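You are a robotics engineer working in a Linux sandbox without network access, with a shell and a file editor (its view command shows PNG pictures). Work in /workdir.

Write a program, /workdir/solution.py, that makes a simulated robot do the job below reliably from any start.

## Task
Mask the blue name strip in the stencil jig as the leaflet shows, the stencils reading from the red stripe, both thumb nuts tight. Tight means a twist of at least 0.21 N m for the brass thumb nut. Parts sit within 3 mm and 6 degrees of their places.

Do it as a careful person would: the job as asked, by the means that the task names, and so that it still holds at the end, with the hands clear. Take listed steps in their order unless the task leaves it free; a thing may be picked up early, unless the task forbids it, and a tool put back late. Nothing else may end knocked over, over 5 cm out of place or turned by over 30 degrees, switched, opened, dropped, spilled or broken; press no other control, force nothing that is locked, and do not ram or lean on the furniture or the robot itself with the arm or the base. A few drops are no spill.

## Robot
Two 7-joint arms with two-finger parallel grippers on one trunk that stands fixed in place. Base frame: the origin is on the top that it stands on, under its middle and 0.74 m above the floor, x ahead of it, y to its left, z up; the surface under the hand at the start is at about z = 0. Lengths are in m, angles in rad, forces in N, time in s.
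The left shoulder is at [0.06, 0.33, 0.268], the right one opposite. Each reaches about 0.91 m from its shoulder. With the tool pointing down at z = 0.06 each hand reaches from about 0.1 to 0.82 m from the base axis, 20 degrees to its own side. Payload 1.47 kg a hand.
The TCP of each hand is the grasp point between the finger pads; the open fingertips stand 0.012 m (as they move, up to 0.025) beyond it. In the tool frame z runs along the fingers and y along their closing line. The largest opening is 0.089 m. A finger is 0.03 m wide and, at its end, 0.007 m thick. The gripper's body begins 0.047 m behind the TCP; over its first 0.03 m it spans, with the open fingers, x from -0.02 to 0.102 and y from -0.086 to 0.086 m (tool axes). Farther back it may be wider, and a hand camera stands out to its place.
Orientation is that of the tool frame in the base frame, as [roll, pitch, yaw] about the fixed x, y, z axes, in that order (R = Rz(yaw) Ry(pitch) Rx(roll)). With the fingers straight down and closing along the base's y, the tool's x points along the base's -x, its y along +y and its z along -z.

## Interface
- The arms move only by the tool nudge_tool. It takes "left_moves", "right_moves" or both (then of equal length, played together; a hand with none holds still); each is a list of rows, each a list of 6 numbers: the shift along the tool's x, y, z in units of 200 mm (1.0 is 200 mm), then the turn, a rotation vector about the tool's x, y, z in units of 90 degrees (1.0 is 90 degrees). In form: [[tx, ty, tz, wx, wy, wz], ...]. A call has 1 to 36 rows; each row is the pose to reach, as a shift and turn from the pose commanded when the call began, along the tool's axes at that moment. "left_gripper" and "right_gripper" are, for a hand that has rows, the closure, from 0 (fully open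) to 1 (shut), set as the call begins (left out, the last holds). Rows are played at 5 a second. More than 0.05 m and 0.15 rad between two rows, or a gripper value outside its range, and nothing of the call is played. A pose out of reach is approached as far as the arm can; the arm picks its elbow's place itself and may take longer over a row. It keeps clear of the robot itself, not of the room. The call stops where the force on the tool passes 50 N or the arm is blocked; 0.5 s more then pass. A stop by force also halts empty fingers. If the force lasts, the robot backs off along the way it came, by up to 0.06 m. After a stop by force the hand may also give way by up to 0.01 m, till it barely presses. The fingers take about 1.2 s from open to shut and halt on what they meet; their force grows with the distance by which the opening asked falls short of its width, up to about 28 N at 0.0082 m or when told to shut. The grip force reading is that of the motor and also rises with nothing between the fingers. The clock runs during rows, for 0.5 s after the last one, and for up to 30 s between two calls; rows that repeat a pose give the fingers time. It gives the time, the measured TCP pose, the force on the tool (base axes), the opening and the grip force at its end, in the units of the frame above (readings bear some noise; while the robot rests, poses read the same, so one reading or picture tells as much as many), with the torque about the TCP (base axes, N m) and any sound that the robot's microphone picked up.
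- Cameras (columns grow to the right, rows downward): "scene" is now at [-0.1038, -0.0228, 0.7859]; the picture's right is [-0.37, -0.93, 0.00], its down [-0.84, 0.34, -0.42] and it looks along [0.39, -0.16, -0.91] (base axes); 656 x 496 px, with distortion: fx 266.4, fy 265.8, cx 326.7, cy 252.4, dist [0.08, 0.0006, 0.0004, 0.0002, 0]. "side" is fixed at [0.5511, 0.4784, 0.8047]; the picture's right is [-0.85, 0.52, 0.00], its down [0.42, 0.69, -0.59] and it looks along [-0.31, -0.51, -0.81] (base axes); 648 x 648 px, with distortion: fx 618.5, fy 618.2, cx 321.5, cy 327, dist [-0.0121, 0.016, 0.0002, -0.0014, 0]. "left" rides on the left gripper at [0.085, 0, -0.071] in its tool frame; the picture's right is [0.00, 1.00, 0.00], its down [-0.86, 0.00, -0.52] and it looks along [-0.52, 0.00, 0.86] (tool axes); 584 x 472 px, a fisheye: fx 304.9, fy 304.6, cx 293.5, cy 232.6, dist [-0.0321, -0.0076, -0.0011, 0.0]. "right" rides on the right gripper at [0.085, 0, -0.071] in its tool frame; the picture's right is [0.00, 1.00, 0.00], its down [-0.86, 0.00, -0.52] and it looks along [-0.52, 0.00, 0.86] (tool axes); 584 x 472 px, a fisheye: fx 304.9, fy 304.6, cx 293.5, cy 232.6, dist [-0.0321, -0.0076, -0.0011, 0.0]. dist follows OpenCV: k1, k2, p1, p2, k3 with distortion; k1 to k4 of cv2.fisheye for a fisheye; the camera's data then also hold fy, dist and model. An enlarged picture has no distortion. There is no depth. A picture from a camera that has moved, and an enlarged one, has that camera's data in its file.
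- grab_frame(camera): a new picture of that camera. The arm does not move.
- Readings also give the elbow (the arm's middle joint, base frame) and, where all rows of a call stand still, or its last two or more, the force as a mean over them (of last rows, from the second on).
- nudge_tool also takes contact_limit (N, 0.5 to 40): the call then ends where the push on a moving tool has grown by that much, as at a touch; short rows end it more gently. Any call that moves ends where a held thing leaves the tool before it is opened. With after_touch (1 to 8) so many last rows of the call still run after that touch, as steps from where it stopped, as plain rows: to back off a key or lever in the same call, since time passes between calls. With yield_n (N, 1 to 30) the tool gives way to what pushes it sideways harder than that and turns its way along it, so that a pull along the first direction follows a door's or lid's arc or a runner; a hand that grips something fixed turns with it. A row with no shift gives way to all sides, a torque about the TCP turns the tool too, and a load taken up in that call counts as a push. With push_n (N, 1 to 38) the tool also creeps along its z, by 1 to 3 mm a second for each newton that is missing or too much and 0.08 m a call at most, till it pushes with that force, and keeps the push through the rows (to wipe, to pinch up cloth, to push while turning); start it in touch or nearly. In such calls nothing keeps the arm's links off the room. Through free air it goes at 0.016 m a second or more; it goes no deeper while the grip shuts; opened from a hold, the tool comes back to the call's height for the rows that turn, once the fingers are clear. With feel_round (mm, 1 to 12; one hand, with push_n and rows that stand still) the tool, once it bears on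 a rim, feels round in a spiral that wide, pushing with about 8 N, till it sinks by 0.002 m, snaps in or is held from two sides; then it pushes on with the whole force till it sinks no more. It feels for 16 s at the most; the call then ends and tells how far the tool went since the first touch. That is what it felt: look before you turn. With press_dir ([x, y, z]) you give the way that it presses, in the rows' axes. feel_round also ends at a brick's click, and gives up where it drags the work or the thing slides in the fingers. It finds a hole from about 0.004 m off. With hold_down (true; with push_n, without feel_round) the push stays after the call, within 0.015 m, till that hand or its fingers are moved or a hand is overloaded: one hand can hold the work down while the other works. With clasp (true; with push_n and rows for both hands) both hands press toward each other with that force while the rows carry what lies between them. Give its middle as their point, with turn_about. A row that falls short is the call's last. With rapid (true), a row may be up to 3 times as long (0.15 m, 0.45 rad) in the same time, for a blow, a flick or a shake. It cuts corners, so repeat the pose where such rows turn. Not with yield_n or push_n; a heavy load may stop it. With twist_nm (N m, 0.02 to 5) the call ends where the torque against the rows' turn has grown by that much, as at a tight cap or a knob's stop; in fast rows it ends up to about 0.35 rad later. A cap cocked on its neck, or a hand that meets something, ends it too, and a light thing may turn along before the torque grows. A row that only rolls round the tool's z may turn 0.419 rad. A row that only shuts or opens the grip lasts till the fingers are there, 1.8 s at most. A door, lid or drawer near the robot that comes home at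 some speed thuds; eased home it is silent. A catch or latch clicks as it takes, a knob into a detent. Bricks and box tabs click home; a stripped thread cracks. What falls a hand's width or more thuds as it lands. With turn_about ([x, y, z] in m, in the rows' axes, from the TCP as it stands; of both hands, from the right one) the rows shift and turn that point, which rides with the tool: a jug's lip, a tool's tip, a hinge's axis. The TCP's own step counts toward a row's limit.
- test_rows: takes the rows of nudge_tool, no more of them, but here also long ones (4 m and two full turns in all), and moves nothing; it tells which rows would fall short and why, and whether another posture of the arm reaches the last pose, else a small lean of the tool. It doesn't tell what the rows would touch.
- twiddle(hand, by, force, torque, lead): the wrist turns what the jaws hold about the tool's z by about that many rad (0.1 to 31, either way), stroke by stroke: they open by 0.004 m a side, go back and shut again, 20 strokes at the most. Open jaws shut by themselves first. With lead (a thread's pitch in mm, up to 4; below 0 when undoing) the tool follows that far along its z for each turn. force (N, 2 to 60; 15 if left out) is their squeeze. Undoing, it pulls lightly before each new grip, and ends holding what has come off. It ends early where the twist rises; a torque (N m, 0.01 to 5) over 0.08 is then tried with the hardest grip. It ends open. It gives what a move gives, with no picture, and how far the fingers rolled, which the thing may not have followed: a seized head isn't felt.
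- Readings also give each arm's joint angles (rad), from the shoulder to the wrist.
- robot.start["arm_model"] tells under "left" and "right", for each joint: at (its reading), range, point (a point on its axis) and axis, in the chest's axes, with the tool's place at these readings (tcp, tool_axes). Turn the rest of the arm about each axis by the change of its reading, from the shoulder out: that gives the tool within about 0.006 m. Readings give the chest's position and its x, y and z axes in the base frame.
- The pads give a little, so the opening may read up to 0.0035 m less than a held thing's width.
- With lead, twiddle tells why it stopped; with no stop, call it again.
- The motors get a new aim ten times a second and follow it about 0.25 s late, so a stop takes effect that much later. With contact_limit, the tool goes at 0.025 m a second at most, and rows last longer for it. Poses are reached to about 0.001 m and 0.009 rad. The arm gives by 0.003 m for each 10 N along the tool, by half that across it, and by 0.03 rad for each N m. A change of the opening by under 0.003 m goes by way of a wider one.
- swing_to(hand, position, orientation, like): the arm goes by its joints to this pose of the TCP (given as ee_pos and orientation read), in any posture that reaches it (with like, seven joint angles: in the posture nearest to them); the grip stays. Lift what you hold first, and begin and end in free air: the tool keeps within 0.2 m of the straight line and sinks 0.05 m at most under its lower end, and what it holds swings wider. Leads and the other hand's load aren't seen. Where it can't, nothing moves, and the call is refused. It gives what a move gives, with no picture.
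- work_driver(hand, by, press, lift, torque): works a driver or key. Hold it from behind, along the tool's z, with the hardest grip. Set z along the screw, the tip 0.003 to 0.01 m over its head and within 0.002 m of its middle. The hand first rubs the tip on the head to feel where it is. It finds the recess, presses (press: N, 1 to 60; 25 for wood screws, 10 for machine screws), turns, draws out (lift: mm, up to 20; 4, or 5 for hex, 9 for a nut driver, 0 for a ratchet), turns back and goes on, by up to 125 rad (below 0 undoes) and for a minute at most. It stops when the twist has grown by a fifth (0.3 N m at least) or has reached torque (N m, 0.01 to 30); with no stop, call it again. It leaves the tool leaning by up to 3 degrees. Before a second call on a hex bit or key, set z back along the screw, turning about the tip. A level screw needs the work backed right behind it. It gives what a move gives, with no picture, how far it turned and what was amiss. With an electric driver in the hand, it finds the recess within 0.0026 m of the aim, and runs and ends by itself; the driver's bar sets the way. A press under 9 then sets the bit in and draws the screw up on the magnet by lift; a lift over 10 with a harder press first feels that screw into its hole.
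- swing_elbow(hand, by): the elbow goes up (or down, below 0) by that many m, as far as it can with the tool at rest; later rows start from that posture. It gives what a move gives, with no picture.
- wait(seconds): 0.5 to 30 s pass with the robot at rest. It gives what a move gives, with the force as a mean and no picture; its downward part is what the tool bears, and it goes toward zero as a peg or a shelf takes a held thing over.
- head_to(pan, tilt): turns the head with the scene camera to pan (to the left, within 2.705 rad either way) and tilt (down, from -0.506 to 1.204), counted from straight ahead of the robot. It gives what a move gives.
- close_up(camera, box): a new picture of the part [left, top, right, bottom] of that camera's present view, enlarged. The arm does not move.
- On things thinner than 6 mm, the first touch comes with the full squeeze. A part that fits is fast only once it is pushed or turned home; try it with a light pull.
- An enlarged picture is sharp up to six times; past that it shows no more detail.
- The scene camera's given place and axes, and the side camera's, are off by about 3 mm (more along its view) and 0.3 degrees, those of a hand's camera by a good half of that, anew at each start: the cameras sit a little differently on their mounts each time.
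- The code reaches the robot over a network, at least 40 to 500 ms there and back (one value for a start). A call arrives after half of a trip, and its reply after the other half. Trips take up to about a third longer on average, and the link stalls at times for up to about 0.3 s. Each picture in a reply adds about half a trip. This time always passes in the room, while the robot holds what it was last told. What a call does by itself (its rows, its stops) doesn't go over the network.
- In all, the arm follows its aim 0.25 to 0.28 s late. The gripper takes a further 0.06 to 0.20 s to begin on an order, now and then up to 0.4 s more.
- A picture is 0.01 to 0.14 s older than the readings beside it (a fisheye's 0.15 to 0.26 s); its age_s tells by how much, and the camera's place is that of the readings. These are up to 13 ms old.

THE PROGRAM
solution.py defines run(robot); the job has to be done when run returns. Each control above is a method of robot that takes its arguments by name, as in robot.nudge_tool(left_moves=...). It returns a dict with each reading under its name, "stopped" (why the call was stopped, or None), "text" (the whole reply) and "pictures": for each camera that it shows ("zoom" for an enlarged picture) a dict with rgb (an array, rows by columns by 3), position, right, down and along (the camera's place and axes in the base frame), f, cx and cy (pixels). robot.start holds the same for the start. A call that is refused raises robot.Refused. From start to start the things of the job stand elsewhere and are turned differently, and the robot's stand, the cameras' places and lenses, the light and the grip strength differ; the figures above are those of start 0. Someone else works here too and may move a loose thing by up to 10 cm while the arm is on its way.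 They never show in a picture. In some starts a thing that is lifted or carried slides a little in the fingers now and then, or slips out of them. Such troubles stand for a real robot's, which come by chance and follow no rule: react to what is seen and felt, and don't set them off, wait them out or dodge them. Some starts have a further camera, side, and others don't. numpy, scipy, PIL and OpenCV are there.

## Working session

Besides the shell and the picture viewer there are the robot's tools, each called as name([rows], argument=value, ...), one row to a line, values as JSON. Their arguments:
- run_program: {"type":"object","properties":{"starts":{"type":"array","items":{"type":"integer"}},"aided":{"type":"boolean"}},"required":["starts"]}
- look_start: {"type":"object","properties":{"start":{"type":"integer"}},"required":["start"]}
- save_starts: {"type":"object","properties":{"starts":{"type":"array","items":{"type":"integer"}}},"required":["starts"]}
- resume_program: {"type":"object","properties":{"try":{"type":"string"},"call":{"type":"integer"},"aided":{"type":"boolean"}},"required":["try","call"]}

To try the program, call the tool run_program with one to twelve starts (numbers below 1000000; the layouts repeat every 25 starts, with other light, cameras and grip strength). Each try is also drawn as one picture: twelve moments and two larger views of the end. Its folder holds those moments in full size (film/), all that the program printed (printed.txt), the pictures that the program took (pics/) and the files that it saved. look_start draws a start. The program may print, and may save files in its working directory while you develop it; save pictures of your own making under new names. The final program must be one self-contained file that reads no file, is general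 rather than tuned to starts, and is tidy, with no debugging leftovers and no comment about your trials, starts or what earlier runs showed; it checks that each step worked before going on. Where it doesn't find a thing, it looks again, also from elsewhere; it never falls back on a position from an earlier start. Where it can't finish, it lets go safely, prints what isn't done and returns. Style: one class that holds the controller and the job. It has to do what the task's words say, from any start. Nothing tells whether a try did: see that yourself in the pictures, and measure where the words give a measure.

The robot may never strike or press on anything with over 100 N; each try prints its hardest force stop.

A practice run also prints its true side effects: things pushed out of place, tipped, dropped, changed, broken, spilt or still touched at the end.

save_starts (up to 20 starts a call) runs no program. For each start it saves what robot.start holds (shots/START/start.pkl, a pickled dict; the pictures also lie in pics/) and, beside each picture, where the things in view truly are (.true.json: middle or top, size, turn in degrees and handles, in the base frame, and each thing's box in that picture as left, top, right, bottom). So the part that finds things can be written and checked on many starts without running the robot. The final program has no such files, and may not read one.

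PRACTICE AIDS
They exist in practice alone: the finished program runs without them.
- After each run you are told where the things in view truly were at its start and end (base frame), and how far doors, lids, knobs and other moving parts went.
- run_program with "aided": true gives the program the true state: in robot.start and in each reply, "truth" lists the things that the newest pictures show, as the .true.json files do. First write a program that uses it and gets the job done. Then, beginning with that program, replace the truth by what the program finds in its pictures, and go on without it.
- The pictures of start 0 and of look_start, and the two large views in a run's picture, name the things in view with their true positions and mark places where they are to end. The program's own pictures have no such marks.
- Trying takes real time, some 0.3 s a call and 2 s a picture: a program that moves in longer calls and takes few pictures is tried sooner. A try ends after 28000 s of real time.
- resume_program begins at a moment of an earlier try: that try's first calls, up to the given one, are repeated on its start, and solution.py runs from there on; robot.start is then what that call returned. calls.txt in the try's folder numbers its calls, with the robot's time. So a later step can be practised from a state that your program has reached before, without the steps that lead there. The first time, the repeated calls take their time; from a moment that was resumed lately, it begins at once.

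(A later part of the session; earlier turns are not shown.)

```bash
cd /workdir; grep -E " held | lowered |attempt|shows|put_back" runs/038_start120/log.txt | sed -n '/attempt strip/,/attempt frame/p' | cut -c1-128 | awk '{$2="";print}' | sed -e 's/ n1[0-9]* / /' -e 's/\[ /[/g' | head -100
```

```text
#70  attempt strip ok
#77  shows arrow 0.95 [0.3 0.2 -0. 0.9]
#85  held 0.88 [0.7 0.8 2.7] [-6.2 1.8 -6.3] err [-0.3 -0.5 0.5] arrow tilt 0/1 w 0.0533
#89  lowered 2.9 [-0.8 4. 4.2] [5. -7. 8.] 3.1
#91  held 0.87 [0.2 0. -0.3] [-4.5 0.8 -2.4] err [-1.1 -0.9 0.3] arrow tilt 0/1 w 0.0533
#95  lowered 3.3 [-0.9 5.1 3.6] [10. -2. 1.] 3.3
#97  held 0.88 [-0.2 0. 0.2] [-0.4 -2.6 0.4] err [-1.3 -0.1 -0. ] arrow tilt 0/1 w 0.0533
#100  lowered 5.6 [-0.1 0.5 0.3] [-6. -2. 4.] 5.6
#102  held 0.88 [0. 0. -0.1] [0.4 1.2 -0.3] err [-0.7 -0.8 0.3] arrow tilt 0/1 w 0.0533
#105  lowered 0.9 [0.2 0.1 -0.7] [0. 0. 1.] 0.9
#109  shows arrow 0.94 [0.3 0.4 0.3 -5.7]
#109  attempt arrow ok
#116  shows one 0.95 [-0.1 -0.4 0.1 -0.6]
#124  held 0.82 [0. 0.8 -0.5] [-2.9 3.7 1.1] err [-1.1 -0.1 0.5] one tilt 0/1 w 0.0533
#127  lowered 0.9 [-0.5 0. 0.4] [0. 3. 1.] 0.9
#131  shows one 0.94 [0.7 -0.1 0.5 -1.2]
#131  attempt one ok
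#138  shows zero 0.93 [-0.2 0.2 -0. 0. ]
#142  attempt zero [[0.36, 0.072, 0.0]]
#143  swing_to stopped (left hand): the held thing left the tool; the commanded pose is now the measured one
#156  shows zero 0.93 [0. 0.1 0. 0.2]
#164  held 0.84 [-1.2 0.6 3.7] [0.7 -15.2 1.1] err [-0.5 -0.3 -0.6] zero tilt 1/0 w 0.053
#168  lowered 2.4 [-1.3 3.8 5.4] [5. 1. -3.] 2.9
#170  held 0.85 [-0.1 0. 0. ] [-1.2 -5.1 -1.1] err [-0.7 -0.4 -1. ] zero tilt 0/1 w 0.053
#174  lowered 3.9 [0.2 3.5 3. ] [2. -2. 2.] 3.9
#176  held 0.85 [-0. 0. 0.] [0.3 0.4 -0.2] err [-0.2 0.4 -0.5] zero tilt 0/1 w 0.053
#179  lowered 16.0 [0.4 -0.7 0.4] [-3. 0. 1.] 16.0
#181  held 0.82 [0.1 0. -0.2] [-2. -1.4 -3. ] err [-0.6 0.1 -0.1] zero tilt 0/1 w 0.053
#185  lowered 2.6 [-1.2 3. 3.6] [1. 9. -2.] 3.1
#187  held 0.87 [-0.1 -0. 0.2] [1.5 0.5 2.8] err [-0.2 0.7 -0.8] zero tilt 0/1 w 0.053
#191  lowered 3.3 [-0.2 2.8 4. ] [4. 4. 3.] 3.3
#193  held 0.86 [0.1 0. -0.1] [-1.1 1.5 -1. ] err [-0.7 -0.1 -0.9] zero tilt 0/1 w 0.053
#197  lowered 4.8 [-1.6 5.9 3.6] [10. 1. -2.] 4.8
#199  held 0.87 [-0.1 -0. 0.1] [-0.6 -1.1 -0.7] err [-1. 0.6 -0.9] zero tilt 0/1 w 0.053
#202  lowered 5.4 [0.6 0.5 -0.1] [3. 0. 2.] 5.4
#204  held 0.85 [0. -0. -0.] [2.1 -0.5 1.4] err [-0.8 0.6 -0.6] zero tilt 0/1 w 0.053
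#208  lowered 3.9 [-1. 5.8 5.8] [8. 2. 4.] 3.9
#212  held 0.89 [0.4 -0. -0.4] [2. 7. 2.2] err [0.5 0.2 -0.9] zero tilt 0/1 w 0.053
#215  lowered 0.1 [-0.8 0.2 0.2] [2. 0. 0.] 0.1
#219  put_back
#219  attempt zero ok
#222  shows arrow 0.90 [1.2 0.9 0.4 -3.2]
#223  shows one 0.93 [1.1 0.6 0.3 -1.3]
#230  shows zero 0.94 [-0.2 -0.2 0.1 1.7]
#238  held 0.88 [-0. 0.6 2.8] [1.8 0.3 4.4] err [0.7 -1.2 0.2] zero tilt 0/1 w 0.0532
#241  lowered 0.2 [0.1 0.6 -0.3] [-3. 1. -2.] 0.2
#245  shows zero 0.89 [0.5 0.2 0.7 1. ]
#245  attempt zero ok
#260  shows zero 0.91 [0.4 -0.2 -0.1 -1. ]
#268  held 0.89 [-1.5 0.9 -0.1] [1.4 7.3 1.4] err [-1. -0.7 -0.9] zero tilt 1/1 w 0.0531
#271  lowered 15.8 [-0.1 -1.1 0.9] [-2. 2. 0.] 15.8
#273  held 0.86 [0.5 -0.1 -0.4] [2.5 8. 4.7] err [-0.8 -1.2 0.2] zero tilt 1/1 w 0.0531
#276  lowered 16.5 [-0.1 -0.7 0.2] [1. -1. -2.] 16.5
#278  held 0.88 [-0.6 0.1 0.5] [-2. -10.7 -2.2] err [-1.4 -1. -0.2] zero tilt 1/0 w 0.0531
#281  lowered 0.3 [-0.2 -0.3 0.5] [2. 3. 0.] 0.3
#285  shows zero 0.92 [-1.1 0.1 0.2 1.1]
#285  attempt zero ok
#297  shows letter 0.94 [0.4 0.1 -0. 0.2]
#305  held 0.90 [-1.8 0.6 0.5] [1.8 -4.7 -0.6] err [0. -1.5 -0.5] letter tilt 1/0 w 0.0534
#308  lowered -0.0 [-0.8 -0.7 0.8] [-3. 0. -1.] -0.0
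#312  shows letter 0.90 [0.2 -0.2 0.5 -3.7]
#312  attempt letter ok
#319  shows star 0.94 [-0.1 0. -0.1 -0.2]
#324  swing_to stopped (left hand): the held thing left the tool; the commanded pose is now the measured one
#325  attempt star [[0.357, -0.217, 0.0]]
#337  shows star 0.93 [-0.4 -0.2 -0.2 -0.7]
#344  held 0.87 [-2. 0.7 0.5] [4.4 -5.9 1.6] err [-1.3 -0.3 -0.3] star tilt 0/1 w 0.0533
#348  lowered 2.7 [-0.2 3.3 4.7] [1. -2. -1.] 3.1
#350  held 0.90 [0. -0. -0.] [0.2 1.3 0.1] err [-0.7 -0.5 -0.4] star tilt 0/1 w 0.0533
#354  lowered 4.0 [-0.6 4.1 3.7] [6. -4. 5.] 4.0
#356  held 0.89 [-0. -0. 0.] [0.3 -1.3 1. ] err [-0.2 0.5 -0.3] star tilt 0/1 w 0.0533
#360  lowered 3.7 [-1. 3.2 4.7] [3. 6. -2.] 3.9
#362  held 0.87 [0.1 0. -0. ] [0.9 0.3 0.5] err [-0.3 -0.4 -0.4] star tilt 0/1 w 0.0533
#365  lowered 5.5 [0.8 0.4 -0.3] [1. 1. -1.] 5.5
#367  held 0.88 [-0.1 0. 0.1] [-0.6 -0.5 -0.5] err [-0.1 0. -0.6] star tilt 0/1 w 0.0533
#371  lowered 3.5 [-1.7 4.9 6.1] [7. -3. 0.] 3.6
#373  held 0.89 [0. -0. -0.] [-0.4 0.5 -0.1] err [-1.1 -0.1 -0.2] star tilt 0/1 w 0.0533
#377  lowered 4.4 [-1.9 3.9 4.7] [3. -9. 4.] 4.7
#379  held 0.90 [0. 0. -0.] [0.2 0.4 0.2] err [-0.6 0. -0.7] star tilt 0/1 w 0.0533
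#383  lowered 4.0 [-0.2 5.4 4.9] [9. 7. -4.] 4.1
#385  held 0.86 [-0.1 0. 0.1] [1.2 -0.8 1. ] err [-0.2 0.6 -0.1] star tilt 0/1 w 0.0533
#388  lowered 6.4 [-0.1 0.3 0. ] [4. -1. 2.] 6.4
#391  held 0.86 [0.2 -0. -0.2] [-0.7 4.5 -2.2] err [-0.1 0. 0.2] star tilt 0/1 w 0.0533
#394  lowered -0.1 [-0.4 0. 0.1] [-2. 0. 3.] -0.1
#398  put_back
#398  attempt star ok
#401  shows arrow 0.89 [0.5 -0.7 0.4 5.3]
#402  shows one 0.93 [0.7 -1. 0.5 1.9]
#403  shows zero 0.92 [0.4 -1. 0.3 5.1]
#404  shows zero 0.94 [-0.7 0.1 0.2 1.8]
#405  shows letter 0.94 [0.2 -0.3 0.4 2.2]
#412  shows star 0.93 [-0.2 0.3 0.1 0.6]
#419  held 0.88 [0.5 0.6 2.9] [5.3 -9.7 4.9] err [0.8 -1. 0.6] star tilt 1/0 w 0.0532
#422  lowered 0.5 [-0.1 0. 0.1] [-1. -1. 0.] 0.5
#426  shows star 0.92 [0.6 -0.3 0.6 3.1]
#426  attempt star ok
#429  shows arrow 0.91 [1.2 -0.4 0.4 -0.8]
#430  shows one 0.94 [1.5 -0.5 0.4 -3.9]
#431  shows zero 0.94 [1.2 -0.9 0.4 -1.1]
#432  shows zero 0.92 [-1.7 0.2 0.3 -4. ]
```

```bash
cd /workdir && ls && wc -l src/*.py && cat mk.sh fin.sh
```

```text
base.py
cam.py
ck.py
data.py
ed.py
fin.sh
helpers.py
lg.sh
log.txt
meas.py
meas2.py
mk.sh
mock.py
mont.py
overlay.py
pic.py
pics
runs
shots
snap.py
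solution.py
src
src_bak_028
src_bak_034
src_v1
start0
t1.py
t10.py
t11.py
t12.py
t13.py
t14.py
t15.py
t16.py
t17.py
t2.py
t20.py
t21.py
t22.py
t23.py
t24.py
t25.py
t26.py
t27.py
t28.py
t29.py
t3.py
t30.py
t31.py
t32.py
t33.py
t34.py
t35.py
t36.py
t4.py
t5.py
t6.py
t7.py
t8.py
t9.py
tab.py
tail_collect.py
tail_dbg.py
tr.py
v
viz.py
x1.py
x2.py
x3.py
x4.py
x5.py
x6.py
  135 src/a_head.py
  198 src/b_kin.py
  147 src/c_motion.py
  105 src/d_pictures.py
  171 src/e_fit.py
  303 src/f_find.py
  179 src/g_plan.py
  335 src/h_job.py
 1573 total
cd /workdir; cat src/[a-y]_*.py tail_dbg.py $1 > solution.py; python -c "import ast;ast.parse(open('solution.py').read())"; wc -l solution.py
cd /workdir
cat src/[a-y]_*.py | grep -v 'self\.dbg(' > solution.py
printf '\n\ndef run(robot):\n    StencilJob(robot).run()\n' >> solution.py
python -c "import ast;ast.parse(open('solution.py').read())"; wc -l solution.py; awk 'length>120' solution.py | wc -l; grep -c dbg solution.py; md5sum solution.py
```

```bash
cd /workdir && cat src/h_job.py
```

```text
    # ------------------------------------------------------------------ handling a part

    def holding(self, hand):
        part = self.held[hand]
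        return part is not None and abs(self.state[hand + "_grip_width"] - part["width"] + 0.001) < 0.004

    def measure_held(self, hand):
        """Fits the pose of the part in the fingers, where it may have slid; false if it can't be seen there."""
        part = self.held[hand]
        kind, model = part["kind"], self.models[part["name"] or part["kind"]]
        view = self.zoom(hand, self.corners(kind, self.tool(hand) @ part["in_hand"], 0.012))
        tool = view["given"] @ np.linalg.inv(self.pose(CAMERA_PLACE, CAMERA_AXES))
        fits = []
        for shift, turn in SLIDES:
            start = tool @ self.pose(shift, (0, turn, 0)) @ part["in_hand"]
            pose = self.refine(view, model, start, IN_FINGERS[kind], *RADII[kind], axes=tool[:3, :3])
            fits.append((self.agreement(view, model, pose) - 0.05 * any((*shift, turn)), pose))
            if fits[0][0] > 0.8:
                break
        merit, pose = max(fits, key=lambda fit: fit[0])
        self.dbg("held", hand, merit, len(fits), view, model, pose, part["in_hand"], np.linalg.inv(tool) @ pose)
        if merit > 0.5:
            part["in_hand"] = np.linalg.inv(tool) @ pose
        return merit > 0.5

    def shows(self, hand, part, pose):
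        """Whether a close picture bears out that a part lies in this pose."""
        view = self.zoom(hand, self.corners(part["kind"], pose, 0.012))
        edges, found = self.confirm(view, self.models[part["name"] or part["kind"]], pose)
        error = self.between(pose, found)
        self.dbg("shows", part, edges, error, found)
        return edges > 0.45 and np.linalg.norm(error[:3]) < 0.003 and (part["kind"] == "nut" or abs(error[5]) < 0.08)

    def carry_to(self, hand, pose, stride=0.025, **options):
        """Moves the held part along a straight line to a pose."""
        return self.glide(hand, pose @ np.linalg.inv(self.held[hand]["in_hand"]), stride, **options)

    def grasp(self, part, plan):
        """From over a part: goes down, sees that it is still there and grips it."""
        hand, tool = plan["hand"], part["pose"] @ plan["tool"]
        above, near = tool @ self.pose((0, 0, -0.08)), tool @ self.pose((0, 0, -0.04))
        self.set_opening(hand, plan["opening"])
        if self.glide(hand, above) and self.glide(hand, near, 0.01, contact_limit=8):
            if part.get("on stud") or self.shows(hand, part, part["pose"]):
                self.glide(hand, tool, 0.004, contact_limit=6)
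        if np.linalg.norm(self.tool(hand)[:3, 3] - tool[:3, 3]) < 0.004:
            self.set_opening(hand, 0)
            in_hand = self.centred(np.linalg.inv(self.tool(hand)) @ part["pose"], np.linalg.inv(plan["tool"]))
            self.held[hand] = {**part, "width": plan["width"], "in_hand": in_hand}
        if self.holding(hand):
            return True
        self.held[hand] = None
        self.setbacks.append((hand, tool))
        self.set_opening(hand, plan["opening"])
        self.glide(hand, above)
        return False

    def lift(self, hand):
        """Lifts the gripped part clear of its neighbours, but lets go of one that holds fast."""
        start = self.aim[hand]
        if not self.glide(hand, self.raised(start, 0.012), 0.003, contact_limit=10) and self.holding(hand):
            self.setbacks.append((hand, start))
            self.glide(hand, start, 0.003, contact_limit=15)
            self.let_go(hand)
            return False
        self.dbg("lifted", self.state[hand + "_force"], self.state[hand + "_grip_force"])
        self.glide(hand, self.raised(start, LIFT[self.held[hand]["kind"]]), 0.02)
        return self.holding(hand)

    def centred(self, found, planned):
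        """A part's pose in the hand once the fingers have squared it up and drawn it to their middle."""
        slip = self.between(np.eye(4), found @ np.linalg.inv(planned)) * (1, 0, 1, 0, 1, 0)
        return self.pose(slip[:3], slip[3:]) @ planned

    def forget(self, part):
        self.loose = [other for other in self.loose if other is not part]

    def bring(self, plan):
        """Carries the held part to over its goal."""
        hand = plan["hand"]
        part = self.held[hand]
        tool = self.raised(plan["goal"], 0.7 * LIFT[part["kind"]]) @ np.linalg.inv(part["in_hand"])
        joints, reached = self.converge(hand, tool[None], plan["there"][None])
        return reached[0] and self.travel(hand, joints[0]) and self.holding(hand)

    def height(self, hand, goal):
        """How high the held part is over a goal."""
        return (self.tool(hand) @ self.held[hand]["in_hand"])[2, 3] - goal[2, 3]

    def lower(self, hand, goal, force):
        """Lowers the held part till it rests on something; returns how high over the goal it then is."""
        if self.carry_to(hand, self.raised(goal, 0.024), 0.012, contact_limit=force + 4):
            self.carry_to(hand, self.raised(goal, -0.005), 0.002, contact_limit=force)
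        self.dbg("touched", hand, self.height(hand, goal))
        # The arm backs off from a touch, and may lift the part again by a little.
        if self.holding(hand) and 0.001 < self.height(hand, goal) < 0.005:
            self.press(hand, push_n=force / 2)
        self.dbg("lowered", hand, self.height(hand, goal))
        return self.height(hand, goal)

    def press(self, hand, **options):
        """Presses the held part straight down, with the tool's own feel for force."""
        down = -self.aim[hand][2, :3]
        self.state = self.robot.nudge_tool(press_dir=down.tolist(), **options, **{hand + "_moves": [[0.0] * 6] * 2})
        self.aim[hand] = self.tool(hand)

    def let_go(self, hand):
        """Opens the fingers and draws the hand back; returns the part, in the pose where it was left."""
        part, self.held[hand] = self.held[hand], None
        part["pose"] = self.tool(hand) @ part["in_hand"]
        self.aim[hand] = self.tool(hand)
        self.set_opening(hand, min(part["width"] + 0.012, OPENING))
        self.glide(hand, self.aim[hand] @ self.pose((0, 0, -0.03)), 0.01)
        self.glide(hand, self.aim[hand] @ self.pose((0, 0, 0.03 - RETREAT[part["kind"]])), **{hand + "_gripper": 0.0})
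        return part

    def set_aside(self, plan):
        """Puts the held part down on the plan's goal, and looks how it lies there."""
        hand = plan["hand"]
        if not self.bring(plan):
            return False
        self.measure_held(hand)
        self.lower(hand, plan["goal"], 5)
        part = self.let_go(hand)
        if not self.inspect(hand, part):
            return False
        self.loose.append(part)
        return True

    def hover(self, hand, goal):
        """Holds the part over a goal and measures it there."""
        return self.carry_to(hand, self.raised(goal, 0.035)) and self.holding(hand) and self.measure_held(hand)

    def insert(self, hand, seat):
        """Puts the held part into its seat, lifting it and trying again where it lands on something."""
        dithers = iter(np.array(DITHERS))
        shift = next(dithers)
        for tries in range(len(DITHERS) - 1):
            goal = self.pose(self.jig[:3, :2] @ shift) @ seat
            if not self.hover(hand, goal):
                return False
            height = self.lower(hand, goal, 8)
            if height < 0.0018 + 0.0001 * tries and self.holding(hand):
                return self.shows(hand, self.let_go(hand), seat)
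            on_neighbour = self.held[hand]["kind"] == "stencil" and height < 0.005 and shift[0] < 0.0015
            shift = shift + (0.0007, 0) if on_neighbour else next(dithers)
        return False

    def find_stud(self, hand, seat):
        """Sets the held nut on its stud, feeling for the thread where it lands on the stud's end."""
        for dither in DITHERS:
            goal = self.raised(seat, THREAD_LENGTH) @ self.pose((*dither, 0))
            if not self.hover(hand, goal) or abs(self.held[hand]["in_hand"][0, 2]) > 0.09:
                return False
            highest = 0.0015
            if self.lower(hand, goal, 6) > highest and self.holding(hand):
                touch = self.tool(hand)
                self.press(hand, push_n=6, feel_round=5)
                self.dbg("felt", hand, self.height(hand, goal))
                if "sank" in (self.state["stopped"] or ""):
                    highest = 0.005
                else:
                    self.glide(hand, self.raised(touch, self.tool(hand)[2, 3] - touch[2, 3]))
            # A nut that is on its thread is not lifted again, since the jig would come up with it.
            if not self.holding(hand) or -0.004 < self.height(hand, goal) < highest:
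                return self.holding(hand)
        return False

    def wrench(self, hand):
        """Turns a nut on with the hardest grip, till the twist is ample or the fingers slip; returns the twist."""
        self.glide(hand, self.aim[hand] @ self.pose(turn=(0, 0, -1.0)))
        self.set_opening(hand, 0)
        twists = [0]
        while len(twists) < 18 and max(twists) < AMPLE_TWIST:
            self.nudge(hand, [self.aim[hand] @ self.pose(turn=(0, 0, 0.11))])
            twists.append(self.state[hand + "_ft_torque"][2])
        self.set_opening(hand, 0.045)
        self.dbg("wrench", twists)
        return max(twists)

    def tighten(self, hand, seat):
        """Runs the nut down its stud, draws it tight and lets go; tells whether it is tight on the frame."""
        twist = 0
        for _ in range(7):
            self.state = self.robot.twiddle(hand=hand, by=31, lead=THREAD_PITCH_MM, torque=0.15)
            self.aim[hand] = self.tool(hand)
            self.dbg("twiddle", hand, self.height(hand, seat))
            if "twist" in (self.state["stopped"] or ""):
                twist = self.wrench(hand)
            elif self.state["stopped"] or self.height(hand, seat) > THREAD_LENGTH + 0.004:
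                break
            if twist > ENOUGH_TWIST:
                break
        down = self.height(hand, seat) < 0.6 * THREAD_LENGTH
        return (self.shows(hand, self.let_go(hand), seat) or down) and twist > ENOUGH_TWIST

    # ------------------------------------------------------------------ the job

    def hems_in(self, other, part):
        """Whether another loose part lies so close to a part that it may be in the fingers' way."""
        balls = self.part_balls(other["kind"], other["pose"])
        box = np.linalg.inv([part["pose"]]), np.array([HALF[part["kind"]]])
        return other is not part and self.gaps(balls[None, :, :3], balls[:, 3], box)[0] < 0.025

    def choose(self, step):
        """The loose part to handle next and a plan for it: straight to its seat if that is easy, else by a detour."""
        kind, name, _ = step
        strays = sorted(filter(self.on_jig, self.loose), key=lambda part: -part["pose"][2, 3])
        parts = (strays[:1] or [part for part in self.loose if part["name"] == name]
                 or [part for part in self.loose if part["kind"] == kind and part["name"] is None])
        plans = [(part, self.plan_direct(part, self.seats(*step))) for part in parts
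                 if part["name"] == name and len(strays) < 2]
        if all(plan is None or plan["cost"] > 3 for _, plan in plans):
            plans += [(part, self.plan_detour(part, self.seats(*step))) for part in parts if not part.get("on stud")]
        if all(plan is None for _, plan in plans):
            plans = [(other, self.plan_detour(other, self.seats(*step))) for other in self.loose
                     if any(self.hems_in(other, part) for part in parts)]
        return min([(part, plan) for part, plan in plans if plan is not None], default=(None, None),
                   key=lambda choice: choice[1]["cost"] + 2 * (not choice[1]["direct"]) - 2 * choice[0]["merit"])

    def reach_over(self, step):
        """Brings a hand over a part for this step and has a close look at it; returns the part and the plan."""
        looked = []
        for _ in range(7):
            part, plan = self.choose(step)
            if plan is None:
                break
            hand = plan["hand"]
            self.dbg("plan", part, plan)
            measured = (id(part), hand) in looked
            if measured and np.abs(plan["above"] - self.joints(hand)).max() < 0.3:
                return part, plan
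            if not (self.make_way(hand) and self.travel(hand, plan["above"])):
                self.setbacks.append((hand, part["pose"] @ plan["tool"]))
            elif measured:
                return part, plan
            elif self.inspect(hand, part):
                self.dbg("seen", part)
                looked.append((id(part), hand))
            else:
                return part, None
        return None, None

    def deliver(self, part, plan):
        """Does with the gripped part what the plan says."""
        hand, goal = plan["hand"], plan["goal"]
        if part.get("on stud"):
            return self.tighten(hand, goal)
        if not self.lift(hand):
            return False
        if not plan["direct"]:
            return self.set_aside(plan)
        if part["kind"] == "nut":
            return self.bring(plan) and self.find_stud(hand, goal) and self.tighten(hand, goal)
        return self.bring(plan) and self.insert(hand, goal)

    def attempt(self, step):
        """One try at a step of the leaflet; returns None if all went as planned, else where to look for the part."""
        part, plan = self.reach_over(step)
        if part is None:
            return []
        self.forget(part)
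        if plan is None or not self.grasp(part, plan):
            return [part["pose"][:3, 3]]
        if not self.on_jig(part):
            self.home[part["name"]] = part["pose"]
        hand = plan["hand"]
        if self.deliver(part, plan):
            if plan["direct"]:
                self.seated.append({**part, "pose": plan["goal"], "step": step})
            return None
        if self.holding(hand):
            self.setbacks.append((hand, plan["goal"] @ plan["tool"]))
            if self.put_back(part, plan):
                return None
        return [self.tool(hand)[:3, 3] * (1, 1, 0)]

    def put_back(self, part, plan):
        """Returns the held part to where it lay, or else sets it down right where the hand is."""
        hand = plan["hand"]
        self.glide(hand, self.raised(self.aim[hand], 0.03))
        homes = [self.home.get(part["name"], part["pose"]), part["pose"]]
        back = self.best_set_down(part, [(plan, home, 10 * rank) for rank, home in enumerate(homes)])
        if back is not None and self.set_aside(back):
            return True
        self.set_down(hand)
        return False

    def set_down(self, hand):
        """Lowers whatever the hand holds till it rests on something, and lets go."""
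        if self.holding(hand):
            self.glide(hand, self.raised(self.aim[hand], -self.aim[hand][2, 3]), 0.005, contact_limit=5)
            self.let_go(hand)

    def review(self):
        """Looks at the seated stencils again, and strikes off those that are not in their seats."""
        stencils = self.seated_stencils()
        for distance in (0.27, 0.2):
            hand = self.look_at(np.mean([part["pose"][:3, 3] for part in stencils], 0), distance) if stencils else None
            stencils = [part for part in stencils if hand is None or not self.shows(hand, part, part["pose"])]
        self.seated = [part for part in self.seated if not any(part is other for other in stencils)]
        return [part["pose"][:3, 3] for part in stencils] or None

    def steps_left(self):
        return [step for step in STEPS if step not in [part["step"] for part in self.seated]]

    def assemble(self):
        """Works through the leaflet, and looks for the parts again after whatever goes amiss."""
        tries = Counter()
        self.survey()
        while self.steps_left() and tries[self.steps_left()[0]] < 15:
            step = self.steps_left()[0]
            tries[step] += 1
            covering = step[0] == "frame" or step[0] == "stencil" and tries[step] > 2
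            lost = self.review() if covering and not any(map(self.on_jig, self.loose)) else None
            lost = lost or self.attempt(step)
            if lost is not None:
                self.held = {hand: None for hand in HANDS}
                if not lost or tries[step] % 3 == 0:
                    self.loose = []
                self.survey(lost)

    def run(self):
        try:
            if self.find_jig():
                self.assemble()
        except self.robot.Refused as refusal:
            print(f"The robot refused a call: {refusal}")
        for hand in HANDS:
            self.set_down(hand)
        for hand in HANDS:
            self.make_way(hand)
        for kind, name, _ in self.steps_left():
            print(f"Not done: the {name} is not in its place.")
```

```bash
cd /workdir && cat src/a_head.py src/b_kin.py
```

```text
"""Masks the blue name strip in the stencil jig, as the leaflet shows.

The strip goes between the pegs, six stencils go over it, the frame goes on the studs and two thumb nuts
clamp it.  Parts are found by colour and shape, then measured by fitting their edges in the hand cameras'
pictures: where they lie, again in the fingers, and once more after they are let go.

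Poses are 4x4 matrices in the base frame, lengths are in metres.  The jig's frame has x in the reading
direction, y away from the red stripe and z up from the table.  A part's frame is at the middle of its box.
"""
import itertools
import time
from collections import Counter

import cv2
import numpy as np
from scipy.sparse.csgraph import dijkstra
from scipy.spatial.transform import Rotation

HANDS = ("left", "right")

# The parts: half sizes, and the places where they belong in the jig's frame.
HALF = {"strip": (0.12, 0.022, 0.0095), "stencil": (0.0195, 0.0265, 0.01),
        "frame": (0.165, 0.04, 0.005), "nut": (0.015, 0.015, 0.0085)}
SMALL = ("stencil", "nut")
RIM_Z = 0.0025
BAR_Y, BAR_HALF = 0.0294, 0.0104
BARS = [((x * side, y * side, 0), half) for side in (1, -1)
        for x, y, half in ((0, BAR_Y, (0.1644, BAR_HALF, 0.005)), (0.14055, 0, (0.02385, 0.0398, 0.005)))]
LEAFLET = ("arrow", "one", "zero", "zero", "letter", "star")
SLOT_PITCH = 0.04
STUD_X = 0.146
BOARD_TOP = 0.009
SEAT_Z = {"strip": 0.0305, "stencil": 0.033, "frame": 0.048, "nut": 0.0615}
THREAD_LENGTH = 0.0075
THREAD_PITCH_MM = 1.25

# Twists at the wrist in N m: the least that counts as tight, with room for the reading's noise, and the one aimed at.
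ENOUGH_TWIST = 0.25
AMPLE_TWIST = 0.4

# The leaflet's steps: the kind of part, its name and its place along the jig.
STEPS = [("strip", "strip", 0.0), *[("stencil", name, (slot - 2.5) * SLOT_PITCH) for slot, name in enumerate(LEAFLET)],
         ("frame", "frame", 0.0), ("nut", "nut", -STUD_X), ("nut", "nut", STUD_X)]

# The places in the jig's frame from over which the parts are looked for.
LOOKOUTS = [(-0.25, -0.08), (0.25, -0.08), (0, -0.22), (0, 0.05), (-0.25, -0.28), (0.25, -0.28), (-0.42, 0.1),
            (0.42, 0.1)]

# The stencils' cut-outs in millimetres, upright as they are read.
GLYPHS = {"arrow": [[(-9, -13), (12, 0), (-9, 13)]],
          "one": [[(5, 14), (-1, 14), (-8, 8), (-8, 3), (-1, 7), (-1, -14), (5, -14)]],
          "zero": [[(side * x, side * y) for x, y in ((1.5, -14), (6, -14), (11, -9), (11, 9), (6, 14), (1.5, 14),
                                                      (1.5, 9), (6, 6.5), (6, -6.5), (1.5, -9))] for side in (1, -1)],
          "letter": [[(-11, -14), (-5, -14), (-5, 14), (-11, 14)],
                     [(-3, 0), (5, -14), (12, -14), (4, 0), (12, 14), (5, 14)]],
          "star": [[(0, 13.3), (-4, 4.3), (-13.8, 3.3), (-6.3, -3.3), (-8.5, -12.9), (0, -8), (8.5, -12.9),
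                    (6.3, -3.3), (13.8, 3.3), (4, 4.3)]]}

# Weights on the logarithms of red, green and blue that set each thing off from its surroundings.
CUES = {"stripe": (1.5, -1.5, 0), "strip": (-2, 0, 2), "stencil": (-2, 4, -2), "nut": (-2, 4, -2),
        "frame": (-3.5, 0, 0)}

# How a loose part may lie, as turns about its x and y: flat, leaning on an edge, on a side or upside down.
ATTITUDES = {"strip": [(0, 0), (0.25, 0), (-0.25, 0), (1.57, 0)], "frame": [(0, 0), (0.22, 0), (-0.22, 0)],
             "stencil": [*itertools.product((0, 0.28, -0.28), repeat=2), (1.57, 0), (-1.57, 0), (0, 1.3), (0, -1.3),
                         (0, 1.8), (0, -1.8), (3.14, 0)],
             "nut": [(0, 0), (0.5, 0), (-0.5, 0), (1.57, 0), (-1.57, 0), (2.7, 0), (-2.7, 0), (3.14, 0)]}

# How far a fit searches for edges, round by round: first by colour, then for edges of any sort.
FINE = (0.002, 0.001, 0.001, 0.0005, 0.0005)
RADII = {"strip": ((0.008, 0.005, 0.003), FINE), "stencil": ((0.003, 0.002), FINE), "nut": ((0.003, 0.002), FINE),
         "frame": ((), (0.006, 0.006, 0.004, 0.003) + FINE)}

# How far a fit may move a part from where it starts, as shifts and turns: a loose one, and one in the fingers.
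LOOSE = (0.01, 0.01, 0.01, 0.2, 0.2, 0.2)
LEVEL = (0.01, 0.01, 0.0003, 0.003, 0.003, 0.2)
IN_FINGERS = {"strip": (0.005, 0.0005, 0.002, 0.01, 0.1, 0.005), "stencil": (0.005, 0.0005, 0.005, 0.02, 0.1, 0.01),
              "frame": (0.005, 0.0005, 0.002, 0.01, 0.1, 0.005), "nut": (0.003, 0.0005, 0.0001, 0.02, 0.1, 0.1)}

# Slides in the fingers from which a fit starts, as a shift and a turn about the closing line.
SLIDES = [((x, 0, z), turn) for turn in (0, 0.15, -0.15) for z in (0, 0.005) for x in (0, 0.006, -0.006)]

# Where a part is aimed beside its seat, try by try.
DITHERS = [(0, 0), (0, 0), (0.0007, 0.0007), (-0.0007, -0.0007), (0.0007, -0.0007), (-0.0007, 0.0007), (0, 0.0014),
           (0, -0.0014), (0, 0)]

# Fixed things round the jig, in its frame: (middle, half size, lean about x).
ROOM = [((0, 0, -0.1), (3, 3, 0.1), 0),                     # table
        ((0, 0.1, 0.0045), (0.37, 0.265, 0.0045), 0),       # work board
        ((0, 0.335, 0.087), (0.212, 0.103, 0.161), -0.524),  # leaflet
        ((0, 0.57, 0), (3, 0.2, 3), 0),                     # wall behind the leaflet
        ((0.87, 0, 0), (0.2, 3, 3), 0),                     # wall to the right
        ((0.32, -0.11, 0.013), (0.05, 0.006, 0.004), 0),    # the frame's rests
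        ((0.32, 0.15, 0.013), (0.05, 0.006, 0.004), 0),
        ((0, 0, 0.011), (0.17, 0.055, 0.011), 0),           # jig plate
        ((0, 0, 0.008), (0.181, 0.066, 0.008), 0),          # corner blocks
        ((0, 0, 0.026), (0.129, 0.033, 0.004), 0),          # pegs and end bars
        ((-STUD_X, 0, 0.032), (0.011, 0.011, 0.011), 0),    # spacers
        ((STUD_X, 0, 0.032), (0.011, 0.011, 0.011), 0),
        ((-STUD_X, 0, 0.05), (0.004, 0.004, 0.013), 0),     # studs
        ((STUD_X, 0, 0.05), (0.004, 0.004, 0.013), 0)]

# What the arms keep out of, in the base frame, till the jig is found and till the parts are: (middle, half size).
FAR_SIDE = ((1.5, 0, 0), (1, 3, 0.3))
TABLE_LAYER = ((0, 0, 0), (3, 3, 0.06))

# The head's pole between the arms, in the base frame: (middle, half size, lean about y).
POLE = [((0, 0, 0.025), (0.052, 0.052, 0.025), 0), ((-0.019, 0, 0.075), (0.091, 0.03, 0.035), 0),
        ((-0.085, 0, 0.41), (0.022, 0.022, 0.31), -0.245), ((-0.16, 0, 0.8), (0.12, 0.12, 0.12), 0)]

# Balls that cover the upright right arm, from its foot: (link, x, y, z, radius).  The left is its mirror.
LIMBS = np.array([
    (0, 0, 0, -0.01, 0.066), (0, 0, 0, 0.05, 0.053), (0, 0, 0, 0.095, 0.053), (0, 0, 0, 0.14, 0.053),
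    (0, 0, 0, 0.185, 0.053), (1, 0, 0, 0.23, 0.053), (1, 0, 0, 0.268, 0.055), (1, 0, 0.045, 0.268, 0.052),
    (2, 0, 0.095, 0.268, 0.055), (2, 0, 0.105, 0.32, 0.047), (2, 0, 0.09, 0.375, 0.047),
    (2, 0, 0.035, 0.41, 0.05), (2, 0, 0, 0.45, 0.05), (3, 0.01, 0, 0.5, 0.05), (3, 0.0525, 0.03, 0.561, 0.05),
    (4, 0.0525, -0.05, 0.561, 0.05), (4, 0.025, -0.06, 0.615, 0.047), (4, -0.005, -0.04, 0.665, 0.047),
    (4, -0.025, 0, 0.715, 0.048), (5, -0.025, -0.01, 0.77, 0.046), (5, -0.02, -0.055, 0.81, 0.042),
    (5, -0.02, -0.065, 0.86, 0.04), (5, -0.025, -0.05, 0.9035, 0.044), (6, -0.025, 0, 0.9035, 0.045),
    (6, -0.025, 0.045, 0.9035, 0.045), (6, -0.07, 0.035, 0.9, 0.043), (6, -0.101, 0, 0.89, 0.045),
    (6, -0.101, 0, 0.935, 0.043), (6, -0.101, 0, 0.975, 0.042)])
PARKED = np.array([-2.8, -0.35, 0, 0.9, 0, 2.59, 0])

# How far over a part the hand stands to look at it, and how high it lifts the part to carry it.
RETREAT = {"strip": 0.17, "stencil": 0.08, "frame": 0.17, "nut": 0.08}
LIFT = {"strip": 0.085, "stencil": 0.05, "frame": 0.085, "nut": 0.05}

# The gripper, in the tool's frame.
OPENING = 0.089
PALM = np.array([(0, 0.022, -0.08, 0.036), (0, -0.022, -0.08, 0.036), (0, 0.014, -0.125, 0.043),
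                 (0, -0.014, -0.125, 0.043), (0.092, 0, -0.08, 0.02), (0.062, 0, -0.103, 0.018),
                 (-0.038, 0, -0.1, 0.027)])
CAMERA_PLACE = np.array([0.085, 0, -0.07])
CAMERA_AXES = np.array([[0, -0.8558, -0.5173], [1, 0, 0], [0, -0.5173, 0.8558]])
ANGLES = np.linspace(0, 1.45, 1500)


class StencilJob:
    """The controller of the two arms, and the job."""

    def __init__(self, robot):
        self.robot = robot
        self.state = robot.start
        self.arms = {hand: self.read_arm(hand) for hand in HANDS}
        self.aim = {hand: self.tool(hand) for hand in HANDS}
        self.mount = {hand: np.eye(4) for hand in HANDS}
        self.held = {hand: None for hand in HANDS}
        self.models = self.build_models()
        self.jig = None
        self.loose = []
        self.seated = []
        self.setbacks = []
        self.knocks = 0
        self.home = {}

    # ------------------------------------------------------------------ geometry

    @staticmethod
    def pose(place=(0, 0, 0), turn=(0, 0, 0)):
        """A pose from a place and a rotation vector or matrix."""
        result = np.eye(4)
        turn = np.asarray(turn, float)
        result[:3, :3] = turn if turn.ndim == 2 else cv2.Rodrigues(turn)[0]
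        result[:3, 3] = place
        return result

    @staticmethod
    def apply(pose, points):
        return np.asarray(points) @ pose[:3, :3].T + pose[:3, 3]

    @staticmethod
    def between(first, second):
        """The shift and the rotation vector from one pose to another, in the axes of the first."""
        step = np.linalg.inv(first) @ second
        return np.r_[step[:3, 3], Rotation.from_matrix(step[:3, :3]).as_rotvec()]

    def raised(self, pose, height):
        return self.pose((0, 0, height)) @ pose

    def pointing_down(self, place, yaw, lean=0.0):
        """A tool pose with the camera on the side that yaw gives; lean turns the camera's view downward."""
        return self.pose(place, (0, 0, yaw)) @ self.pose(turn=(np.pi, 0, 0)) @ self.pose(turn=(0, lean, 0))

    # ------------------------------------------------------------------ kinematics

    def read_arm(self, hand):
        """The joints' twists, the tool and the covering balls of an arm, for all joints at zero."""
        start = self.robot.start
        model = start["arm_model"][hand]
        chest = self.pose(start["chest position"], np.array(start["chest axes"], float).T)
        axes = np.array(model["axis"]) @ chest[:3, :3].T
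        axes /= np.linalg.norm(axes, axis=1)[:, None]
        points = self.apply(chest, model["point"])
        back = np.eye(4)
        twists = np.zeros((7, 4, 4))
        for i in range(7):
            axis, point = back[:3, :3] @ axes[i], self.apply(back, points[i])
            twists[i, :3, :3] = np.cross(np.eye(3), axis)
            twists[i, :3, 3] = np.cross(point, axis)
            back = self.pose(point, -model["at"][i] * axis) @ self.pose(-point) @ back
        axes_now = Rotation.from_matrix(np.array(model["tool_axes"]).T).as_matrix()
        foot = points[0] * (1, 1, 0)
        side = 1 if hand == "right" else -1
        return {"twists": twists, "tool": back @ chest @ self.pose(model["tcp"], axes_now), "foot": foot,
                "side": side, "range": np.array(model["range"]), "balls": foot + LIMBS[:, 1:4] * (1, side, 1)}

    def links(self, hand, joints):
        """For each posture the poses of the eight links, and the tool's."""
        arm = self.arms[hand]
        angle = np.atleast_2d(joints)[:, :, None, None]
        steps = np.eye(4) + np.sin(angle) * arm["twists"] + (1 - np.cos(angle)) * (arm["twists"] @ arm["twists"])
        frames = [np.broadcast_to(np.eye(4), (len(angle), 4, 4))]
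        for i in range(7):
            frames.append(frames[-1] @ steps[:, i])
        return np.stack(frames, 1), frames[-1] @ arm["tool"]

    def converge(self, hand, targets, joints):
        """Damped least squares from the given postures; returns them and whether each reached its target."""
        arm = self.arms[hand]
        axes = arm["twists"][:, [2, 0, 1], [1, 2, 0]]
        points = np.cross(axes, arm["twists"][:, :3, 3])
        low, high = arm["range"][:, 0] + 0.08, arm["range"][:, 1] - 0.08
        for _ in range(30):
            frames, tools = self.links(hand, joints)
            turn = Rotation.from_matrix(targets[:, :3, :3] @ tools[:, :3, :3].transpose(0, 2, 1)).as_rotvec()
            error = np.c_[targets[:, :3, 3] - tools[:, :3, 3], 0.3 * turn]
            axis = np.einsum("njab,jb->nja", frames[:, :7, :3, :3], axes)
            point = np.einsum("njab,jb->nja", frames[:, :7, :3, :3], points) + frames[:, :7, :3, 3]
            jacobian = np.concatenate([np.cross(axis, tools[:, None, :3, 3] - point), 0.3 * axis], 2)
            jacobian[(joints <= low) | (joints >= high)] *= 0.1
            square = jacobian.transpose(0, 2, 1) @ jacobian + 1e-4 * np.eye(6)
            step = (jacobian @ np.linalg.solve(square, error[:, :, None]))[:, :, 0]
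            step /= np.maximum(1, np.abs(step).max(1) / 0.4)[:, None]
            joints = np.clip(joints + step, low, high)
        return joints, np.linalg.norm(error, axis=1) < 2e-4

    def postures(self, hand, targets):
        """Several postures for each tool pose, with the elbow in different places, and their costs."""
        arm = self.arms[hand]
        targets = np.array(targets)
        swivels = np.array([(0, 0.1), (0.7, 0.4), (-0.7, 0.4), (1.5, 0.6), (-1.5, 0.6), (0.9, -0.6), (-0.9, -0.6)])
        wrist = targets[:, :3, 3] - 0.2 * targets[:, :3, 2] - arm["foot"]
        seeds = np.zeros((len(targets), len(swivels), 7))
        seeds[..., 0] = arm["side"] * np.arctan2(wrist[:, 1:2], wrist[:, :1]) + swivels[:, 0]
        seeds[..., 1], seeds[..., 2], seeds[..., 3], seeds[..., 5] = swivels[:, 1], -swivels[:, 0], 2.0, 1.0
        seeds = seeds.reshape(-1, 7)
        goals = np.repeat(targets, len(swivels), 0)
        rest = self.links(hand, seeds)[1][:, :3, :3].transpose(0, 2, 1) @ goals[:, :3, :3]
        seeds[:, 6] = arm["side"] * np.arctan2(rest[:, 1, 0] - rest[:, 0, 1], rest[:, 0, 0] + rest[:, 1, 1])
        joints, reached = self.converge(hand, goals, np.clip(seeds, -2.8, 2.8))
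        room = np.minimum(joints - arm["range"][:, 0], arm["range"][:, 1] - joints)
        cost = (0.3 * np.abs(joints[:, 2]) + 0.3 * np.abs(joints[:, 4]) + 0.1 * np.abs(joints[:, 6])
                + 4 * np.maximum(0, 0.45 - room).sum(1) + 3 * np.maximum(0, 0.7 - joints[:, 3]))
        cost[~reached] = np.inf
        return joints.reshape(len(targets), -1, 7), cost.reshape(len(targets), -1)

    # ------------------------------------------------------------------ clearance

    @staticmethod
    def fingertip(width):
        """How far the fingertips stand beyond the tool's point at this opening."""
        return np.sqrt(0.055 ** 2 - (width / 2 - 0.009) ** 2) - 0.03

    def gripper_balls(self, width):
        tip, gap = self.fingertip(width), width / 2
        finger = [(x, gap + 0.0035, tip - 0.0035, 0.0038) for x in (-0.012, -0.004, 0.004, 0.012)]
        finger += [(x, gap + 0.006, tip - depth, 0.007) for x in (-0.009, 0, 0.009) for depth in (0.014, 0.027)]
        finger += [(0, gap + 0.014, tip - 0.047, 0.019), (0, gap + 0.021, -0.067, 0.021)]
        return np.vstack([finger, np.array(finger) * (1, -1, 1, 1), PALM])

    def part_balls(self, kind, pose):
        half = np.array(HALF[kind])
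        radius = half[2]
        spans = [np.linspace(radius - h, h - radius, int(h / 0.012) + 2) for h in half[:2]]
        points = self.apply(pose, [(x, y, 0) for x in spans[0] for y in spans[1][[0, -1]]])
        return np.c_[points, np.full(len(points), radius + 0.001)]

    def obstacles(self, skip=(), floors=True):
        """Everything that stands still, with or without table and board, as boxes: inverse poses and half sizes."""
        boxes = [(self.pose(middle, (0, lean, 0)), half) for middle, half, lean in POLE]
        if self.jig is None:
            boxes.append((self.pose(FAR_SIDE[0]), FAR_SIDE[1]))
        else:
            boxes += [(self.jig @ self.pose(middle, (lean, 0, 0)), half)
                      for middle, half, lean in ROOM[0 if floors else 2:]]
        if not self.loose + self.seated:
            boxes.append((self.pose(TABLE_LAYER[0]), TABLE_LAYER[1]))
        boxes += [(part["pose"] @ self.pose(middle), half) for part in self.loose + self.seated
                  for middle, half in (BARS if part["kind"] == "frame" else [((0, 0, 0), HALF[part["kind"]])])
                  if not any(part is other for other in skip)]
        return np.linalg.inv([pose for pose, _ in boxes]), np.array([half for _, half in boxes])

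    @staticmethod
    def gaps(centres, radii, boxes):
        """For each set of balls its least distance from the boxes."""
        inverse, half = boxes
        local = centres @ inverse[:, :3, :3].reshape(-1, 3).T + inverse[:, :3, 3].ravel()
        outside = np.maximum(np.abs(local) - half.ravel(), 0).reshape(*centres.shape[:2], -1, 3)
        return (np.sqrt(np.einsum("...i,...i", outside, outside).min(2)) - radii).min(1)

    def tool_gaps(self, tools, balls, boxes):
        tools = np.asarray(tools)
        centres = balls[:, :3] @ tools[:, :3, :3].transpose(0, 2, 1) + tools[:, None, :3, 3]
        return self.gaps(centres, balls[:, 3], boxes)

    def arm_balls(self, hand, joints, hand_balls):
        """The middles of the balls that cover an arm in each posture, and their radii."""
        frames, tools = self.links(hand, joints)
        frames = frames[:, LIMBS[:, 0].astype(int)]
        limbs = np.einsum("nsab,sb->nsa", frames[..., :3, :3], self.arms[hand]["balls"]) + frames[..., :3, 3]
        ends = hand_balls[:, :3] @ tools[:, :3, :3].transpose(0, 2, 1) + tools[:, None, :3, 3]
        return np.concatenate([limbs, ends], 1), np.r_[LIMBS[:, 4], hand_balls[:, 3]]

    def carried_balls(self, hand):
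        balls = self.gripper_balls(self.state[hand + "_grip_width"])
        part = self.held[hand]
        return balls if part is None else np.vstack([balls, self.part_balls(part["kind"], part["in_hand"])])

    def clearance(self, hand, joints, hand_balls, boxes, other_joints=None):
        """For each posture the least gap to the room, to the other arm and to the arm's own lower links."""
        centres, radii = self.arm_balls(hand, joints, hand_balls)
        link = np.r_[LIMBS[:, 0], np.full(len(hand_balls), 8)]
        padded = radii + np.where(link < 8, 0.012, 0)
        gap = self.gaps(centres[:, link >= 2], padded[link >= 2], boxes)
        other = HANDS[hand == "left"]
        others, other_radii = self.arm_balls(other, self.joints(other) if other_joints is None else other_joints,
                                             self.carried_balls(other))
        for mine, theirs, size in ((link >= 2, others, other_radii + 0.024),
                                   (link >= 6, centres[:, link <= 2], radii[link <= 2] - 0.004)):
            square = ((centres[:, mine] ** 2).sum(2)[:, :, None] + (theirs ** 2).sum(2)[:, None]
                      - 2 * centres[:, mine] @ theirs.transpose(0, 2, 1))
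            gap = np.minimum(gap, (np.sqrt(np.abs(square)) - size - padded[mine, None]).min((1, 2)))
        return gap
```

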